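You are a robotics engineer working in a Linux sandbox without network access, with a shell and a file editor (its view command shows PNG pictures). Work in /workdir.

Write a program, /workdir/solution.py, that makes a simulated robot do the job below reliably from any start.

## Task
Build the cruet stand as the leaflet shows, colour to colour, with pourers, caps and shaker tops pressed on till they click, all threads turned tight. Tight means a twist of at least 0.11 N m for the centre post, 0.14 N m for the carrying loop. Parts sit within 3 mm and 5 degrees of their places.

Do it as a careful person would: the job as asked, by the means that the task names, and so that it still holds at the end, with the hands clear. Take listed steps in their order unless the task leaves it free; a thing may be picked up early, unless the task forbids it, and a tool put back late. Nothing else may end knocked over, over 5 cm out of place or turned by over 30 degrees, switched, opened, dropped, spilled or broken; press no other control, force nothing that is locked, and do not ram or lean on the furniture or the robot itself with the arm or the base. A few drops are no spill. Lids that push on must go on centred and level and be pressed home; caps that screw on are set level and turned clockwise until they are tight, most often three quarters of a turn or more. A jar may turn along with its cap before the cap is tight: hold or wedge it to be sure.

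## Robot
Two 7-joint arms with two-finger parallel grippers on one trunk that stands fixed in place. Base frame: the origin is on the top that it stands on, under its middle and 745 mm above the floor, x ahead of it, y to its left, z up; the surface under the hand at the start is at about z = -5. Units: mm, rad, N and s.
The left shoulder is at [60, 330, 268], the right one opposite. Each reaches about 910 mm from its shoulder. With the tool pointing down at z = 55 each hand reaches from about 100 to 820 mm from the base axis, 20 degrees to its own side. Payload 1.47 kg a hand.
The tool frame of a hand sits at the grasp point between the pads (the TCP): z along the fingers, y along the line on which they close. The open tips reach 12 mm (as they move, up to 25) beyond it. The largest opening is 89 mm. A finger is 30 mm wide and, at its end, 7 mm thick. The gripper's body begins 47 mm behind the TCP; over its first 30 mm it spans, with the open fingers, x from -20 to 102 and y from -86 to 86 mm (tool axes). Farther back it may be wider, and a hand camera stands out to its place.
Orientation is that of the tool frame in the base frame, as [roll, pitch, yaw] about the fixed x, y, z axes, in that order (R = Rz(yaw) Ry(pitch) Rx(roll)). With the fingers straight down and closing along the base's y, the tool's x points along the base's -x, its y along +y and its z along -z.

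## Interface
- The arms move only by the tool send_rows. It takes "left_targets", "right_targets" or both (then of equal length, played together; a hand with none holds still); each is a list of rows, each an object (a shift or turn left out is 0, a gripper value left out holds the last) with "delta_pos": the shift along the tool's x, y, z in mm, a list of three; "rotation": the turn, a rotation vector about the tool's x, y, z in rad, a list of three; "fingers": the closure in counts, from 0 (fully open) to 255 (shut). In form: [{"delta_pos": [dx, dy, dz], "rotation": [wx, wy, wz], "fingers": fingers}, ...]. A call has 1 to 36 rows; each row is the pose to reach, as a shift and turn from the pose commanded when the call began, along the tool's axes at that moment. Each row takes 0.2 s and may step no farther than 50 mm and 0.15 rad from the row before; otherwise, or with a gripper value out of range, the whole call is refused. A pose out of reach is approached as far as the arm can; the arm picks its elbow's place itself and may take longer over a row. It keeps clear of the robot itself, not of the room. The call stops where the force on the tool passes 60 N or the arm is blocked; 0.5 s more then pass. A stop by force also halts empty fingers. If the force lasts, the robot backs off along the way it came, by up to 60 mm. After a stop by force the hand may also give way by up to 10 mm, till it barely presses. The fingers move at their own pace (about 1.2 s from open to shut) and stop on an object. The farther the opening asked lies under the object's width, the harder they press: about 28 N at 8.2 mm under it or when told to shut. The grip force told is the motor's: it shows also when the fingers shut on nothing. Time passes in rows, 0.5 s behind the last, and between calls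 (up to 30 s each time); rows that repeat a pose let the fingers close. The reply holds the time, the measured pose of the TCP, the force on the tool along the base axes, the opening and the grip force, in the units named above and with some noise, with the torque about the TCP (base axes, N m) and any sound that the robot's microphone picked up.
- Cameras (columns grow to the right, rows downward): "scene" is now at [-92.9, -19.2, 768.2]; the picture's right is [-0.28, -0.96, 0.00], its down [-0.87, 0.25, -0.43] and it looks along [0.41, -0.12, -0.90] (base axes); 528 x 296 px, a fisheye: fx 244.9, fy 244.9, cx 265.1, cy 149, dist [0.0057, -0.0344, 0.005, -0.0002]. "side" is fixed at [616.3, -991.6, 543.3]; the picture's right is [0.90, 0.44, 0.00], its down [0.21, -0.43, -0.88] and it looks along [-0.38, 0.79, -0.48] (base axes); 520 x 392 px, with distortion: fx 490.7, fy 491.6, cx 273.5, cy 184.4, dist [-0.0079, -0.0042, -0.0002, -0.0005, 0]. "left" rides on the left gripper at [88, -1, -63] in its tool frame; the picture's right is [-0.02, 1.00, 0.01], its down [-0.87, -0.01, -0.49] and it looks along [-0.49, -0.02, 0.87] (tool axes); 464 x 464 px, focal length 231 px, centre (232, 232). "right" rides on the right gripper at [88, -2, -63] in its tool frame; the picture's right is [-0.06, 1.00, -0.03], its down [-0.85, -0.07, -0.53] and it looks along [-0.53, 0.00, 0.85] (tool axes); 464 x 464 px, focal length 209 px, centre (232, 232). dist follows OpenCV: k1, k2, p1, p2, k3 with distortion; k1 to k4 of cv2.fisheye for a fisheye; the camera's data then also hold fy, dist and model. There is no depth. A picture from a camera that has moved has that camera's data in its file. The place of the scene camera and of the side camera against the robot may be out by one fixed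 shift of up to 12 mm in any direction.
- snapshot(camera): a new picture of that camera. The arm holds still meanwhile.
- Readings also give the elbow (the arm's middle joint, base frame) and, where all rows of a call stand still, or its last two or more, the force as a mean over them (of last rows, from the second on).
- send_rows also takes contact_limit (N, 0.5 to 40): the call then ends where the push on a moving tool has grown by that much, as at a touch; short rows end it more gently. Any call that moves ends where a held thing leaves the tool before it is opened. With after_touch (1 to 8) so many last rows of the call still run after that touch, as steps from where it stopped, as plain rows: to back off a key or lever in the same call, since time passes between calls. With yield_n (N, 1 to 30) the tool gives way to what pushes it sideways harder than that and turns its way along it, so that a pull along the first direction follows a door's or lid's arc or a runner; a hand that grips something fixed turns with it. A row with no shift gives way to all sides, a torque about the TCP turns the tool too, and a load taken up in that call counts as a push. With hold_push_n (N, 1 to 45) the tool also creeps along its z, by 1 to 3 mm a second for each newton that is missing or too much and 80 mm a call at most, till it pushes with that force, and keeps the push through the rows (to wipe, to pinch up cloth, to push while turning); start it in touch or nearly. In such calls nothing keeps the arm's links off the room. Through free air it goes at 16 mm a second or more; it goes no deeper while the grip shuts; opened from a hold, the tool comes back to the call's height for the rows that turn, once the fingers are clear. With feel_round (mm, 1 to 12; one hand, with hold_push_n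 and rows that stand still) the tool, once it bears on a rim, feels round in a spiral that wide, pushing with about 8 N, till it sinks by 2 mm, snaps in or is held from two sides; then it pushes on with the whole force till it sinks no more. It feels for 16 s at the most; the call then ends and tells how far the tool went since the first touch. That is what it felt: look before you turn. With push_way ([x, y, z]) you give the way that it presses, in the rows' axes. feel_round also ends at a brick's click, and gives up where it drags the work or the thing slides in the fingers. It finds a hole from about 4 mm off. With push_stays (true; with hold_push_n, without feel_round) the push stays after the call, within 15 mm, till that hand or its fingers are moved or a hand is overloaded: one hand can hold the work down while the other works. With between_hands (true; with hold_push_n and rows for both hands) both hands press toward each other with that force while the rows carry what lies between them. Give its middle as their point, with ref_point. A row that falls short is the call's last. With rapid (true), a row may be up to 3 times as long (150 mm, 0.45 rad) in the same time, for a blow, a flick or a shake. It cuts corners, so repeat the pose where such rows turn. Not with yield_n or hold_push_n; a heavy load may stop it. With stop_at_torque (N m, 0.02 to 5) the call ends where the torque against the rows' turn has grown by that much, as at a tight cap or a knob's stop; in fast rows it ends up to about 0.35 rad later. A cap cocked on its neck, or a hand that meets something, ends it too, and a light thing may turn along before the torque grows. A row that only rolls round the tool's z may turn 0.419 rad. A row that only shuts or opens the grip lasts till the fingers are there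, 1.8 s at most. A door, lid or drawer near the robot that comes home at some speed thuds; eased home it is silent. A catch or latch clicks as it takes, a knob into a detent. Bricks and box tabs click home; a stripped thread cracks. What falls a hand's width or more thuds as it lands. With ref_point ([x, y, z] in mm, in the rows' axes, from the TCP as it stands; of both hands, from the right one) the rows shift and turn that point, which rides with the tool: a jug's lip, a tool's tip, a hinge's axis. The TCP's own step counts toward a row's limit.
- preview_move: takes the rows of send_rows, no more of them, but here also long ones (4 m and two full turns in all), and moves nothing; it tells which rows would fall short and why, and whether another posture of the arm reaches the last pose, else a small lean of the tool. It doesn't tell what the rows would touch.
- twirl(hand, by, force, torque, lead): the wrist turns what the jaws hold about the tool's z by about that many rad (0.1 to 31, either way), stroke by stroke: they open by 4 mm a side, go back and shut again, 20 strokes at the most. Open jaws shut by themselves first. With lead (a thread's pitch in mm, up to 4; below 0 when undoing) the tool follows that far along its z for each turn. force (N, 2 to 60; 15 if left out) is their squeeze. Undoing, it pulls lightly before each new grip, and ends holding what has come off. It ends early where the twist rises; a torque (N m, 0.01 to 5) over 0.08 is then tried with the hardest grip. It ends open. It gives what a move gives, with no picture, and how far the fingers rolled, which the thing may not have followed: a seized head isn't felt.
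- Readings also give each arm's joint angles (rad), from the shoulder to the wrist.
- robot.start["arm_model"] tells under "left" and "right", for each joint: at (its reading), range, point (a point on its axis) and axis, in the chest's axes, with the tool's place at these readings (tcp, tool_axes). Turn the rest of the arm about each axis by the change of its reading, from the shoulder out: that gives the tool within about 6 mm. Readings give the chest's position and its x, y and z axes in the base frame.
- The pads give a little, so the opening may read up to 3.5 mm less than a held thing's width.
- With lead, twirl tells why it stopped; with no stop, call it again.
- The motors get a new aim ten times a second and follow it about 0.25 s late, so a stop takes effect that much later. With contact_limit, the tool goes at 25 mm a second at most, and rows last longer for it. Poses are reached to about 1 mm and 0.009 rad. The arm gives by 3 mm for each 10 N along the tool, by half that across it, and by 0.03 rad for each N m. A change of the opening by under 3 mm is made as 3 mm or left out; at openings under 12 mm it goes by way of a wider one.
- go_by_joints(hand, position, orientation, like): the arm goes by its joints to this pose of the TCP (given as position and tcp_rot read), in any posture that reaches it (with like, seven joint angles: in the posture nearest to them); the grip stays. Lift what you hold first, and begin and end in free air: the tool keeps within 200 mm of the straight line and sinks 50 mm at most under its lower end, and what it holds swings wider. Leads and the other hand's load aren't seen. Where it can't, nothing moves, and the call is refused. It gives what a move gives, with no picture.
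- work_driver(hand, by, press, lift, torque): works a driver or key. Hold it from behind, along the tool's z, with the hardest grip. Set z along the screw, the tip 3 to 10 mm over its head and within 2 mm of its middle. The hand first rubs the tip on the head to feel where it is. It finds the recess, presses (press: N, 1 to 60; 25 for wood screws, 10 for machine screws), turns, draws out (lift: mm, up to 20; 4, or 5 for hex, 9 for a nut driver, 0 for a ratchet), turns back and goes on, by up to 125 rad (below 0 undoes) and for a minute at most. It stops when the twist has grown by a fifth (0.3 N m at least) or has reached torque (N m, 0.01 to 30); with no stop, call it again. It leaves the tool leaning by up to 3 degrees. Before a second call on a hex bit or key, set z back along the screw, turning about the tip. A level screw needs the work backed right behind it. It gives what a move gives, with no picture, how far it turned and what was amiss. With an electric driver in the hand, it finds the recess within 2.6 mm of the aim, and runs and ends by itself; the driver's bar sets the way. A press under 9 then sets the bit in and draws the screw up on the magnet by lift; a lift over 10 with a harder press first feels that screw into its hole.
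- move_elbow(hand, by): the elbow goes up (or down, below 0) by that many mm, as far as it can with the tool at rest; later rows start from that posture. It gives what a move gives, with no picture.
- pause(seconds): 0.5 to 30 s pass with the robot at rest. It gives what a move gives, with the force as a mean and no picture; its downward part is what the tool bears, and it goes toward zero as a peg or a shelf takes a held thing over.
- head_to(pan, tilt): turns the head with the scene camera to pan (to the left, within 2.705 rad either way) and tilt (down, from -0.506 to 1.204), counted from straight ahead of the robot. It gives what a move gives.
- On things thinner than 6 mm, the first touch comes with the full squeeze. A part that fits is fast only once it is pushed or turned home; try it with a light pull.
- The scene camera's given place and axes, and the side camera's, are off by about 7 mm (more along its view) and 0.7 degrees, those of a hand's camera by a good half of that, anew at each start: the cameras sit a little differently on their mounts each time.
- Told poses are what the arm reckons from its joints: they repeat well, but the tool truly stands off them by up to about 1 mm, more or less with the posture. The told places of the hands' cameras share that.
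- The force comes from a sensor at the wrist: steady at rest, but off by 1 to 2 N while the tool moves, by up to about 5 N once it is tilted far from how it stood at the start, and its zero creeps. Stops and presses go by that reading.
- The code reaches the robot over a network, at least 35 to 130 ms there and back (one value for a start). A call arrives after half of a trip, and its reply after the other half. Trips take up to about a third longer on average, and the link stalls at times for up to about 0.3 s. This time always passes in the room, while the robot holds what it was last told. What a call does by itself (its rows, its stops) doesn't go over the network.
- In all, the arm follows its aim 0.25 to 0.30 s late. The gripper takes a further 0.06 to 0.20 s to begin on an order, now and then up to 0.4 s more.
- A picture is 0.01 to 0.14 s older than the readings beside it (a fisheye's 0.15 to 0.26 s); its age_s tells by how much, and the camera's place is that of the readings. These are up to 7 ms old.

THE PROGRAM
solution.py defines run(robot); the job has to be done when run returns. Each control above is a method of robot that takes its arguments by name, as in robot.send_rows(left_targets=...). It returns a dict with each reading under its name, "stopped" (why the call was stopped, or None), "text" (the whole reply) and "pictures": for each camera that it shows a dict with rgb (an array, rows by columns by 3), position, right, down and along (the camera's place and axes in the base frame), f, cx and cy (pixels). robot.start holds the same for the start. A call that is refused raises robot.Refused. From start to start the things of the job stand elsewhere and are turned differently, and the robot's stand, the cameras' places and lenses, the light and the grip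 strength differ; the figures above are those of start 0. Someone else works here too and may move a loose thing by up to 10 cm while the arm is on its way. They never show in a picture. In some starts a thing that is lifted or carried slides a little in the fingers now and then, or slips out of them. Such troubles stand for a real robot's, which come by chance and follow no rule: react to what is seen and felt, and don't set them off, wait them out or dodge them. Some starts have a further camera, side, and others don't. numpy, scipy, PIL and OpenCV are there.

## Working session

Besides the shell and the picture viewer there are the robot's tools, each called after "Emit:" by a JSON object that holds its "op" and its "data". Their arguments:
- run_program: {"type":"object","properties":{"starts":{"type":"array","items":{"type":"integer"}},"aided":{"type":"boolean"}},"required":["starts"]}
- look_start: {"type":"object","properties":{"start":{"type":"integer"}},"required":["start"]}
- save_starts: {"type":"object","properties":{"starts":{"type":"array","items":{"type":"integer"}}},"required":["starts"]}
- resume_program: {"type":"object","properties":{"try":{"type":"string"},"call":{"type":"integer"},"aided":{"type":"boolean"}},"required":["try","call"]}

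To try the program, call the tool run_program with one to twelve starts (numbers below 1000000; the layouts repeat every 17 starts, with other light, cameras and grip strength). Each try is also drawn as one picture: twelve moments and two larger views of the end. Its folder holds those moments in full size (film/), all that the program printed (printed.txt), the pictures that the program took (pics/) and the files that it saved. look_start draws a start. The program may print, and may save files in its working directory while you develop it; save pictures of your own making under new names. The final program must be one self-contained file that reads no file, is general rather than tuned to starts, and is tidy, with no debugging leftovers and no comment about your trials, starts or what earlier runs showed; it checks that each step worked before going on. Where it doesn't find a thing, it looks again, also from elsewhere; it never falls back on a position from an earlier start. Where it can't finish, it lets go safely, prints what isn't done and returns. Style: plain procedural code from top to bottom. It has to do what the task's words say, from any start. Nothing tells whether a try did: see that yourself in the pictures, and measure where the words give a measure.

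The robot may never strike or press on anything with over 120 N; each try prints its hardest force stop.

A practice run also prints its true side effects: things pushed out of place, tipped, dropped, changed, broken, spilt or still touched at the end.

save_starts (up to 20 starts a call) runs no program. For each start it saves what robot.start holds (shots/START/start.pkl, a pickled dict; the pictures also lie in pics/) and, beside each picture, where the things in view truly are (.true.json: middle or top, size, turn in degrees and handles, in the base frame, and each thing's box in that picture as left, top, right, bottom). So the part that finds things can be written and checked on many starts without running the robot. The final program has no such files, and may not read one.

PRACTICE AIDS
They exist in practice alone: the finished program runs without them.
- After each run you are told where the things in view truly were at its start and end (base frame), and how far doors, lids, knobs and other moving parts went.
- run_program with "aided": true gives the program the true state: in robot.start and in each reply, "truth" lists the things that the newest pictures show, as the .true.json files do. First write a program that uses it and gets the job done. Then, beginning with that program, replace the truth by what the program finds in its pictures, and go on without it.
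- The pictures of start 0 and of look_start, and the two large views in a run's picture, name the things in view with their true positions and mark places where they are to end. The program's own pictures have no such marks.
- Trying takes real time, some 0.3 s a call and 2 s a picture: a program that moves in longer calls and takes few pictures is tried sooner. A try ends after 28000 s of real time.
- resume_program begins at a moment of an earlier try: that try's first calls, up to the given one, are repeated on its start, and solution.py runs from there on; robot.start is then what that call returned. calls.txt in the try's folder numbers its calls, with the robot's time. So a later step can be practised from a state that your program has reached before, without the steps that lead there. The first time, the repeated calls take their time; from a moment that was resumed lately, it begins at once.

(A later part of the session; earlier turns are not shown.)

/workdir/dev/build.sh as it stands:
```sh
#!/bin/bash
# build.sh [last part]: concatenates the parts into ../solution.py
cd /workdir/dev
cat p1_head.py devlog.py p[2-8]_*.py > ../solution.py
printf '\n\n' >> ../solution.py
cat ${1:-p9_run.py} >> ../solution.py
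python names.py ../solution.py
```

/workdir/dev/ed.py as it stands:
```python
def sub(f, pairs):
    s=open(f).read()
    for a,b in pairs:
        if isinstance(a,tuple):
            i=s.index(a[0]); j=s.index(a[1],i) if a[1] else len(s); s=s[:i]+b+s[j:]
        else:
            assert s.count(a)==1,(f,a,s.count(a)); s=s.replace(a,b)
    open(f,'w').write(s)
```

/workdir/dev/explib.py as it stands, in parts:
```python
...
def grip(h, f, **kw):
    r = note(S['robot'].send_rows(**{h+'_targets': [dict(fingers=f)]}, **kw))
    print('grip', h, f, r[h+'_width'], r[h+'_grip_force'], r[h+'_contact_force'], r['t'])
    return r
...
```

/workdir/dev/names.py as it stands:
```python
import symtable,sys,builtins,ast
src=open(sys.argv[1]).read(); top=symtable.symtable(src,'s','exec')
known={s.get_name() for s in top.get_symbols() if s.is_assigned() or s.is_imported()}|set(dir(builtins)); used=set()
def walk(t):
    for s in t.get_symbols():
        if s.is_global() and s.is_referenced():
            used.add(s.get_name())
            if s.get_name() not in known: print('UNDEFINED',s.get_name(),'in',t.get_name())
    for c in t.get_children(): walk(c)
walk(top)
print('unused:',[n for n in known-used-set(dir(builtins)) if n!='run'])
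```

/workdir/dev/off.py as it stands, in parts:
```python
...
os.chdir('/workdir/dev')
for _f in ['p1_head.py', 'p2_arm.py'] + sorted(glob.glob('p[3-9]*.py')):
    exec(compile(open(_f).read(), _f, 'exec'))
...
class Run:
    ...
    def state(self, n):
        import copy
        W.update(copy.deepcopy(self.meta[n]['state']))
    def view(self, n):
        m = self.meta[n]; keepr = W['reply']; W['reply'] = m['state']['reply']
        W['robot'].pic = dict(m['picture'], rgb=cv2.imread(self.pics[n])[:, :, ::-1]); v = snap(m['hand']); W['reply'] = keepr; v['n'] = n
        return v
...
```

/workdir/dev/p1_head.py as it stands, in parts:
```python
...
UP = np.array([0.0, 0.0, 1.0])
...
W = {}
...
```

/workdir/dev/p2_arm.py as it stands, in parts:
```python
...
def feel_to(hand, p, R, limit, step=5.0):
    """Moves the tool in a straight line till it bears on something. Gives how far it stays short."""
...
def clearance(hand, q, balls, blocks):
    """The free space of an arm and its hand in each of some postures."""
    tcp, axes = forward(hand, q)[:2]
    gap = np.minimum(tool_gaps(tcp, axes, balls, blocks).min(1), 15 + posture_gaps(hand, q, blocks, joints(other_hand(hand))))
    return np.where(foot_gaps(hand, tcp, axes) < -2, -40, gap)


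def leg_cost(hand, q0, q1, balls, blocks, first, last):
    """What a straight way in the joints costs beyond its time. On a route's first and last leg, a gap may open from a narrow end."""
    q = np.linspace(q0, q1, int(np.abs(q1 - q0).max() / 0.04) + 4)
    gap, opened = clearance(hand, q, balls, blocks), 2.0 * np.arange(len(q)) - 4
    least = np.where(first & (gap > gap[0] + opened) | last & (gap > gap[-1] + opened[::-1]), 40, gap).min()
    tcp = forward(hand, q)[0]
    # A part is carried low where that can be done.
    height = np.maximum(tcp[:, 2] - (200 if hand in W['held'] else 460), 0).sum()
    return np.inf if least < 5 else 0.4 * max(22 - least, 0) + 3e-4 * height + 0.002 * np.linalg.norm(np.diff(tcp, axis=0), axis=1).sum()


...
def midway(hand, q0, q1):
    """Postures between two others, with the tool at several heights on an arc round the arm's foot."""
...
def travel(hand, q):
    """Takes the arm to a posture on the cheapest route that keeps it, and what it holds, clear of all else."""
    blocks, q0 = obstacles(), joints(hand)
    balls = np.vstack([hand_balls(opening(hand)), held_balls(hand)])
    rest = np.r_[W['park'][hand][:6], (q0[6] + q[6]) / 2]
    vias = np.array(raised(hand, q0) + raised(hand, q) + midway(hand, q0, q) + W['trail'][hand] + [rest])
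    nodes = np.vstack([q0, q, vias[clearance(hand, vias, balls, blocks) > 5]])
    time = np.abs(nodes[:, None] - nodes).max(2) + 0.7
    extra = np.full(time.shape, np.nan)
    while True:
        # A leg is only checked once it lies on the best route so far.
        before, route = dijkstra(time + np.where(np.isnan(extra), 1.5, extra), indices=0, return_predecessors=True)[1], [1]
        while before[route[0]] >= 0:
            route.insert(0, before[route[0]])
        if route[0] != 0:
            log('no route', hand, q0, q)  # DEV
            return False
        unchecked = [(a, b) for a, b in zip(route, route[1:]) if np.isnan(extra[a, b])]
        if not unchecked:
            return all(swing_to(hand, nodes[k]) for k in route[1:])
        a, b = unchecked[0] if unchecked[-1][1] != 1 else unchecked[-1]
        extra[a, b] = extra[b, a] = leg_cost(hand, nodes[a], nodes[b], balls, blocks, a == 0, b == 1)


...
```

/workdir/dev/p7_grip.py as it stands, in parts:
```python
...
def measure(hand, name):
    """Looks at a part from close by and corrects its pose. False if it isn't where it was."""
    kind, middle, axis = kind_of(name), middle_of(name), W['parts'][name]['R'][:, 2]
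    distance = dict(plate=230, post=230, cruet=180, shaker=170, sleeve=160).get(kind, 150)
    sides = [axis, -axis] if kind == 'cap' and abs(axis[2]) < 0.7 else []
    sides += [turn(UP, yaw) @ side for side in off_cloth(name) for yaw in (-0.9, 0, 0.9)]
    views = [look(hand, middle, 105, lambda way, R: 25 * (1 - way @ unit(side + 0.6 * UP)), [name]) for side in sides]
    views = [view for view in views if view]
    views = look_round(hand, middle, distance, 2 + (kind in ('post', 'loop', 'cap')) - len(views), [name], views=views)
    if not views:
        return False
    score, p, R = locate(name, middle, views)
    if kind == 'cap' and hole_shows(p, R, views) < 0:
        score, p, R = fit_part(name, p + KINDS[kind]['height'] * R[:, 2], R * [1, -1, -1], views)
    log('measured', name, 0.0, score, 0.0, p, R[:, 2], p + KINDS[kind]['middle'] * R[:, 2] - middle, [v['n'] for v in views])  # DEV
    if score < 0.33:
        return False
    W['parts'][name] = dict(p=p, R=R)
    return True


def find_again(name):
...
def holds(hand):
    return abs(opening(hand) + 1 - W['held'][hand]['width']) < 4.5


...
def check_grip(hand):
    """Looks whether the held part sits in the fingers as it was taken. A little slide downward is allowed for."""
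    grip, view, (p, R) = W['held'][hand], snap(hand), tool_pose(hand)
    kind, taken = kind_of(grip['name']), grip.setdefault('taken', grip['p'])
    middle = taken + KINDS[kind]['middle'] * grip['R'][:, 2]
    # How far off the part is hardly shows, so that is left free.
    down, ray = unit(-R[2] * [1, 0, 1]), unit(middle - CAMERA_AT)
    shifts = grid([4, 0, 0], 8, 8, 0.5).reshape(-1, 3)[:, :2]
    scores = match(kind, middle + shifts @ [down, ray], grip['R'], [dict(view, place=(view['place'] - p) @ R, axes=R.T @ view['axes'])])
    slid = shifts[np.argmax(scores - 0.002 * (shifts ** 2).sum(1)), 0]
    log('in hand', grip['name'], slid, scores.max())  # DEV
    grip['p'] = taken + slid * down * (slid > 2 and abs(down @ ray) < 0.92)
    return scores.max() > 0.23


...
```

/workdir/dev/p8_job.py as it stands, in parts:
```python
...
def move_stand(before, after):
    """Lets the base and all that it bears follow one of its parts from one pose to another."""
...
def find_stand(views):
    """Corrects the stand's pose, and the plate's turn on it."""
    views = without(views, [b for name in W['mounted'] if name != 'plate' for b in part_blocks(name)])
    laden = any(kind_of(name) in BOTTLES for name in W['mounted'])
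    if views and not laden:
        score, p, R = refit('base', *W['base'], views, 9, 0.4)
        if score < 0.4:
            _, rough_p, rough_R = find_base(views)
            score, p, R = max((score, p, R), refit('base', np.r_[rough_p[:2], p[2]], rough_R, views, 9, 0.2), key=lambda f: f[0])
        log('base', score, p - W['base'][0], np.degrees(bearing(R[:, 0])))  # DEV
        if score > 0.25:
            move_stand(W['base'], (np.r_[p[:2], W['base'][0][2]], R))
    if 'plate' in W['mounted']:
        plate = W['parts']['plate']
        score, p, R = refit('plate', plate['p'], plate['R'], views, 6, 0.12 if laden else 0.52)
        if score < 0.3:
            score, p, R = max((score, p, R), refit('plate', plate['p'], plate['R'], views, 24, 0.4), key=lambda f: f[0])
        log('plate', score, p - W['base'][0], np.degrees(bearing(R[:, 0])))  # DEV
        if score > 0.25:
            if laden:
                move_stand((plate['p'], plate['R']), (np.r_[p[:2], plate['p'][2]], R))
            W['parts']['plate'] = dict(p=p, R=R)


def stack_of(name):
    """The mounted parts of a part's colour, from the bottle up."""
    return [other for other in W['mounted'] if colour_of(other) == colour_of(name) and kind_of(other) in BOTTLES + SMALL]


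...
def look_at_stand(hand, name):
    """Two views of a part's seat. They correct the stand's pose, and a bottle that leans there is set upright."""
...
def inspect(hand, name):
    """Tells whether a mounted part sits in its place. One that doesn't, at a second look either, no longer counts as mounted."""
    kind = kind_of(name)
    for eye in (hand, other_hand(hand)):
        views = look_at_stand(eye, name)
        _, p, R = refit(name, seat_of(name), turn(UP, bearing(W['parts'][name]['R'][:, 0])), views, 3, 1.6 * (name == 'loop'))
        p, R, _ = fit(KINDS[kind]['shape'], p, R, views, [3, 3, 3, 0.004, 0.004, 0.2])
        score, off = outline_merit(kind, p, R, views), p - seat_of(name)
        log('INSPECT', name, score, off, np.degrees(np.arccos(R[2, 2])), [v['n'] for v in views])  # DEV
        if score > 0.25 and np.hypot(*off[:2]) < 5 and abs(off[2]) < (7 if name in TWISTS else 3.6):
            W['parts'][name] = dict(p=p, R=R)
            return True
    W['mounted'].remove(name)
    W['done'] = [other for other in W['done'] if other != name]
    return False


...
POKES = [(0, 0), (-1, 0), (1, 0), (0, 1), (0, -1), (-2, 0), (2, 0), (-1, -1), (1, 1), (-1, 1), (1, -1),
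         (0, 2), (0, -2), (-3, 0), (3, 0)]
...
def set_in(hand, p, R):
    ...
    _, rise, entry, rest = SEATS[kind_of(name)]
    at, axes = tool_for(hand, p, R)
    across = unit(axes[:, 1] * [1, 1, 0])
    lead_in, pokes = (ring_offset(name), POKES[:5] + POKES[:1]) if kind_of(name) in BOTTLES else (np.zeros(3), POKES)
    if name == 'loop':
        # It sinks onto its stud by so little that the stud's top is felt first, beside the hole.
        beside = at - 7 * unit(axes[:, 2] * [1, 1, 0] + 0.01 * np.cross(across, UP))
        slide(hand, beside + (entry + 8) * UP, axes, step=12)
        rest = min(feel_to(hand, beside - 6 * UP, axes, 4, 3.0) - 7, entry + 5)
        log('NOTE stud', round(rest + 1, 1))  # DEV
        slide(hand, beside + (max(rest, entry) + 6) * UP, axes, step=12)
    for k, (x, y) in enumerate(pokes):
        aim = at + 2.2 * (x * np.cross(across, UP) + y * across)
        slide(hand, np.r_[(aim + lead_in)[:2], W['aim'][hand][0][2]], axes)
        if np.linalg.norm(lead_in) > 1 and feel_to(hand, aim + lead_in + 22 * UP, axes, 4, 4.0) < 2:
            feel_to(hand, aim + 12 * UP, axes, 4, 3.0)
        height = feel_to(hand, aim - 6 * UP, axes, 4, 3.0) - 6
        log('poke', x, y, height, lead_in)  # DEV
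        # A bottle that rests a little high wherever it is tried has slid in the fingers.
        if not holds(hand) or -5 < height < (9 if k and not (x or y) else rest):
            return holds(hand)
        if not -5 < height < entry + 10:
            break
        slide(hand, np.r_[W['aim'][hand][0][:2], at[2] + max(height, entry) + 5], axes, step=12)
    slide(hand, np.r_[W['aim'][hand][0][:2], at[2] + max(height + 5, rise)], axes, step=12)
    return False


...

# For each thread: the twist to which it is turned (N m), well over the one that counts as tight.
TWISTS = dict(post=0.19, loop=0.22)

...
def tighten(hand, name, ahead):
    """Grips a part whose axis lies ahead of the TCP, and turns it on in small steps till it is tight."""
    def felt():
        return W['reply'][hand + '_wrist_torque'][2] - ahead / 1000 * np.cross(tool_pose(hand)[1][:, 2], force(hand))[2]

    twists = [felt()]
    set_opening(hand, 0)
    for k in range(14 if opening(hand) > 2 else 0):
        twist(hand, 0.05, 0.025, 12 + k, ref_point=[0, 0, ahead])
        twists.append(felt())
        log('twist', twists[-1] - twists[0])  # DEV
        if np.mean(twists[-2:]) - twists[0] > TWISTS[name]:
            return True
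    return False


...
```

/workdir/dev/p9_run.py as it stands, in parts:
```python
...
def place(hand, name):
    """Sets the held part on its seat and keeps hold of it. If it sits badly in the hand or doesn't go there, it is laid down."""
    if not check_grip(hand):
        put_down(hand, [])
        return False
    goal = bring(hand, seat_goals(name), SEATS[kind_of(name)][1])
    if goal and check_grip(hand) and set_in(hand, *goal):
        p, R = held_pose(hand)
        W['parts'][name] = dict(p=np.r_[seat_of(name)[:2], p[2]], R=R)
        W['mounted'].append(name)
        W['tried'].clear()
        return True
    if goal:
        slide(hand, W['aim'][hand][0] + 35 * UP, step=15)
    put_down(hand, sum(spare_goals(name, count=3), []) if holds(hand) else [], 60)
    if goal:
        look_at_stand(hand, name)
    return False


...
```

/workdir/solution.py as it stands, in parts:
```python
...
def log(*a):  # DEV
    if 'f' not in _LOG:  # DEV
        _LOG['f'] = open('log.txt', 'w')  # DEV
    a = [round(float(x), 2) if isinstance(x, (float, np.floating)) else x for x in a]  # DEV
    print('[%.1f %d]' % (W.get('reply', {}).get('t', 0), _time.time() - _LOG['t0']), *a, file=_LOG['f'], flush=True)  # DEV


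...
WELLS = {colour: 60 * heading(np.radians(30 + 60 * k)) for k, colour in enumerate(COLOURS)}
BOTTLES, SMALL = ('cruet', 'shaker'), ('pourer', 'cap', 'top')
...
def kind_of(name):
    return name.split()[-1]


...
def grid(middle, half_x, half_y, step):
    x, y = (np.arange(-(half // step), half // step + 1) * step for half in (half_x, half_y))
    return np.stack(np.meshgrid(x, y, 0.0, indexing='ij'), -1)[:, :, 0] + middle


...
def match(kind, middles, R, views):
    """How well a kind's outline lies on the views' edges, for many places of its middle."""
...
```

```bash
cd /workdir/dev; cat > /tmp/e.py <<'EOF'
from ed import sub
sub('p2_arm.py', [
('def leg_cost(hand, q0, q1, balls, blocks, first, last):','def leg_cost(hand, q0, q1, balls, blocks, first, last, margin):'),
('np.inf if least < 5 else','np.inf if least < margin else'),
("""midway(hand, q0, q) + W['trail'][hand] + [rest])
    nodes = np.vstack([q0, q, vias[clearance(hand, vias, balls, blocks) > 5]])
""","""midway(hand, q0, q) + [rest])
    nodes = np.vstack([q0, q, *W['trail'][hand], vias[clearance(hand, vias, balls, blocks) > 5]])
    # The way by which the arm has come needs less of a margin.
    margins = np.r_[1, 5, [1] * len(W['trail'][hand]), [5] * len(vias)]
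"""),
("balls, blocks, a == 0, b == 1)","balls, blocks, a == 0, b == 1, margins[[a, b]].max())"),
])
sub('p7_grip.py', [
("""    scores = match(kind, middle + shifts @ [down, ray], grip['R'], [dict(view, place=(view['place'] - p) @ R, axes=R.T @ view['axes'])])
""","""    views = [dict(view, place=(view['place'] - p) @ R, axes=R.T @ view['axes'])]
    scores = match(kind, middle + shifts @ [down, ray], grip['R'], views)
    best = max(scores.max(), match(kind, middle + grid([0, 0, 0], 2.5, 2.5, 0.5).reshape(-1, 3)[:, [0, 2, 1]], grip['R'], views).max())
"""),
("slid, scores.max())  # DEV","slid, best)  # DEV"),
("return scores.max() > 0.23","return best > 0.23"),
])
sub('p8_job.py', [
("""        if score > 0.25:
            if laden:
                move_stand((plate['p'], plate['R']), (np.r_[p[:2], plate['p'][2]], R))
            W['parts']['plate'] = dict(p=p, R=R)
""","""        if score > 0.25 and not laden:
            W['parts']['plate'] = dict(p=p, R=R)
        # Between the bottles little of the plate shows, so only a plain shift of it counts.
        elif score > 0.25 and max(np.hypot(*(p - plate['p'] + (R - plate['R']) @ at)[:2]) for at in WELLS.values()) > 2.5:
            move_stand((plate['p'], plate['R']), (np.r_[p[:2], plate['p'][2]], R))
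"""),
("""            W['parts'][name] = dict(p=p, R=R)
            return True
    W['mounted'].remove(name)""","""            W['parts'][name] = dict(p=p, R=R)
            W['parts'].update({other: dict(p=np.r_[p[:2], W['parts'][other]['p'][2]], R=R) for other in stack_of(name)})
            return True
    W['mounted'].remove(name)"""),
("views, 3, 1.6 * (name == 'loop'))","views, 4.5, 1.6 * (name == 'loop'))"),
("np.hypot(*off[:2]) < 5 and","np.hypot(*off[:2]) < 6.5 and"),
("""        rest = min(feel_to(hand, beside - 6 * UP, axes, 4, 3.0) - 7, entry + 5)
        log('NOTE stud', round(rest + 1, 1))  # DEV
""","""        rest, pokes = min(feel_to(hand, beside - 6 * UP, axes, 4, 3.0) - 6.55, entry + 5), POKES[:5] + POKES
        log('NOTE stud', round(rest + 0.55, 1))  # DEV
"""),
("""    for k, (x, y) in enumerate(pokes):
""","""    heights = []
    for x, y in pokes:
"""),
("""        # A bottle that rests a little high wherever it is tried has slid in the fingers.
        if not holds(hand) or -5 < height < (9 if k and not (x or y) else rest):
            return holds(hand)
        if not -5 < height < entry + 10:
            break
""","""        if not holds(hand) or -5 < height < rest:
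            return holds(hand)
        if not -5 < height < entry + 10:
            break
        heights.append(height)
        if len(heights) == 5 and name == 'loop':
            rest = max(rest, np.median(heights) - 1.2)
        # A bottle that rests a little high wherever it is tried has slid in the fingers.
        if len(heights) == 5 and kind_of(name) in BOTTLES:
            rest = 9
"""),
("""# For each thread: the twist to which it is turned (N m), well over the one that counts as tight.
TWISTS = dict(post=0.19, loop=0.22)""","""# For each thread: the twist that counts as tight (N m).
TWISTS = dict(post=0.11, loop=0.14)"""),
('''and turns it on in small steps till it is tight."""''','''and turns it on in small steps till it is well tight or the pads slip."""'''),
("""        if np.mean(twists[-2:]) - twists[0] > TWISTS[name]:
            return True
    return False
""","""        if np.mean(twists[-2:]) - twists[0] > TWISTS[name] + 0.08:
            return True
    return sum(felt_twist - twists[0] > TWISTS[name] + 0.04 for felt_twist in twists) > 3
"""),
])
sub('p9_run.py', [
("""    if goal:
        look_at_stand(hand, name)
""","""    if goal and stack_of(name):
        inspect(hand, stack_of(name)[-1])
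    elif goal:
        look_at_stand(hand, name)
"""),
])
EOF
PYTHONPATH=. python /tmp/e.py && ./build.sh
cat > final.sh <<'EOF'
#!/bin/bash
# final.sh: the program without its DEV lines -> ../solution.py
cd /workdir/dev
(cat p1_head.py p[2-8]_*.py; printf '\n\n'; cat p9_run.py) | grep -v '# DEV$' | python -c "
import sys,re
sys.stdout.write(re.sub(r'\n{4,}','\n\n\n',sys.stdin.read()))" > ../solution.py
python names.py ../solution.py; python -m py_compile ../solution.py; wc -l ../solution.py; grep -n "log(\|DEV\|note" ../solution.py
EOF
chmod +x final.sh; ./final.sh; python -m pyflakes ../solution.py 2>&1 | head; ./build.sh
sed -i 's/ H\\S+ (\\{stud/ H\\S+ H\\S+ (\\{stud/' ls2; ./ls2 030_start69
```

```text
unused: ['_copy']
unused: []
1839 ../solution.py
1264:                total += sign * facing ** 2 * np.log(uneven.min() / 0.04 + 0.01)
1409:    """Sets the held part down at the best of the goals, or else under the hand. One that has slipped out is noted as lost."""
python3.13: No module named pyflakes
unused: ['_copy']
# 030_start69
855 blue pourer 0: M0.51 <L,-35,1.6,3.6,10.3,11.0> S0.5 NOROUTE NOROUTE NOROUTE NOROUTE
899 blue pourer 1: NOROUTE NOROUTE NOROUTE NOROUTE NOROUTE NOROUTE NOROUTE NOROUTE NOROUTE NOROUTE NOROUTE NOROUTE NOROUTE NOROUTE NOROUTE NOROUTE NOROUTE NOROUTE A NOROUTE M0.47 <R,-100,0.4,4.0,8.6,10.8> S0.42
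988 blue pourer 2: M0.53 <L,-45,0.0,0.2,3.0,4.3> S0.03
1005 blue pourer 3: M0.02 A M0.54 <R,-75,0.4,2.7,6.1,7.7> S0.44
1055 blue pourer 4: M0.57 <L,-45,0.0,0.0,2.9,3.9> S0.51 H-2.5/0.42 H0.0/0.42 p1 *snap I0.52 [-0.07 -0.86 -1.19]
1146 black cap 0: M0.03 A A A A M0.05 A A A M0.6 <L,-35,0.0,4.5,8.5,9.3> S0.79 H-3.0/0.7 H1.0/0.5 p18 p2 *snap I0.64 [2.25 0.51 -0.66]
1266 yellow cap 0: M0.06 A M0.74 <L,-45,0.0,0.6,4.7,5.8> S0.79 H-1.5/0.62 H0.0/0.51 p1 *snap I0.64 [-1.27 0.35 -0.91]
1535 review: I0.68 [0.47 -0.89 -0.42] I0.63 [2.47 0.55 -1.05] I0.6 [0.21 0.64 0.85] I0.67 [-0.7 0.41 0.18] I0.65 [-1.81 0.24 -0.92] I0.72 [-0.43 -0.99 -0.97]
```

```bash
cd /workdir/dev; cat > /tmp/e.py <<'EOF'
from ed import sub
sub('p8_job.py', [
("""            W['parts'][name] = dict(p=p, R=R)
            W['parts'].update({other: dict(p=np.r_[p[:2], W['parts'][other]['p'][2]], R=R) for other in stack_of(name)})
""","""            W['parts'].update({other: dict(p=np.r_[p[:2], W['parts'][other]['p'][2]], R=np.eye(3)) for other in stack_of(name)})
            W['parts'][name] = dict(p=p, R=R)
"""),
])
EOF
PYTHONPATH=. python /tmp/e.py && ./build.sh; cat > d8.py <<'EOF'
from off import *
r=Run('030_start69'); r.state(113); hand='left'
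W['reply'][hand+'_joint angles']=[1.92,0.11,0.22,2.74,-0.63,1.28,2.66]
def swing_to(hand,q): print('swing',q); return True
print(travel(hand,np.array([0.99,-0.25,0.09,2.71,0.04,1.23,0.])))
r=Run('030_start63'); r.state(114); hand=list(W['held'])[0]
v=r.view(114); snap=lambda h:v
print(check_grip(hand))
EOF
python d8.py; python -c "print([(s,s%17) for s in range(100,140)])"
```

```text
unused: ['_copy']
[(100, 15), (101, 16), (102, 0), (103, 1), (104, 2), (105, 3), (106, 4), (107, 5), (108, 6), (109, 7), (110, 8), (111, 9), (112, 10), (113, 11), (114, 12), (115, 13), (116, 14), (117, 15), (118, 16), (119, 0), (120, 1), (121, 2), (122, 3), (123, 4), (124, 5), (125, 6), (126, 7), (127, 8), (128, 9), (129, 10), (130, 11), (131, 12), (132, 13), (133, 14), (134, 15), (135, 16), (136, 0), (137, 1), (138, 2), (139, 3)]Traceback (most recent call last):
  File "p2_arm.py", line 282, in swing_to
    reply = W['robot'].go_by_joints(hand=hand, position=tcp[-1].tolist(), like=q.tolist(),
            ^^^^^^^^^^^^^^^^^^^^^^^
AttributeError: 'Fake' object has no attribute 'go_by_joints'

During handling of the above exception, another exception occurred:

Traceback (most recent call last):
  File "/workdir/dev/d8.py", line 5, in <module>
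    print(travel(hand,np.array([0.99,-0.25,0.09,2.71,0.04,1.23,0.])))
          ~~~~~~^^^^^^^^^^^^^^^^^^^^^^^^^^^^^^^^^^^^^^^^^^^^^^^^^^^^
  File "p2_arm.py", line 312, in travel
    return all(swing_to(hand, nodes[k]) for k in route[1:])
  File "p2_arm.py", line 312, in <genexpr>
    return all(swing_to(hand, nodes[k]) for k in route[1:])
               ~~~~~~~~^^^^^^^^^^^^^^^^
  File "p2_arm.py", line 284, in swing_to
    except W['robot'].Refused:
           ^^^^^^^^^^^^^^^^^^
AttributeError: 'Fake' object has no attribute 'Refused'
```

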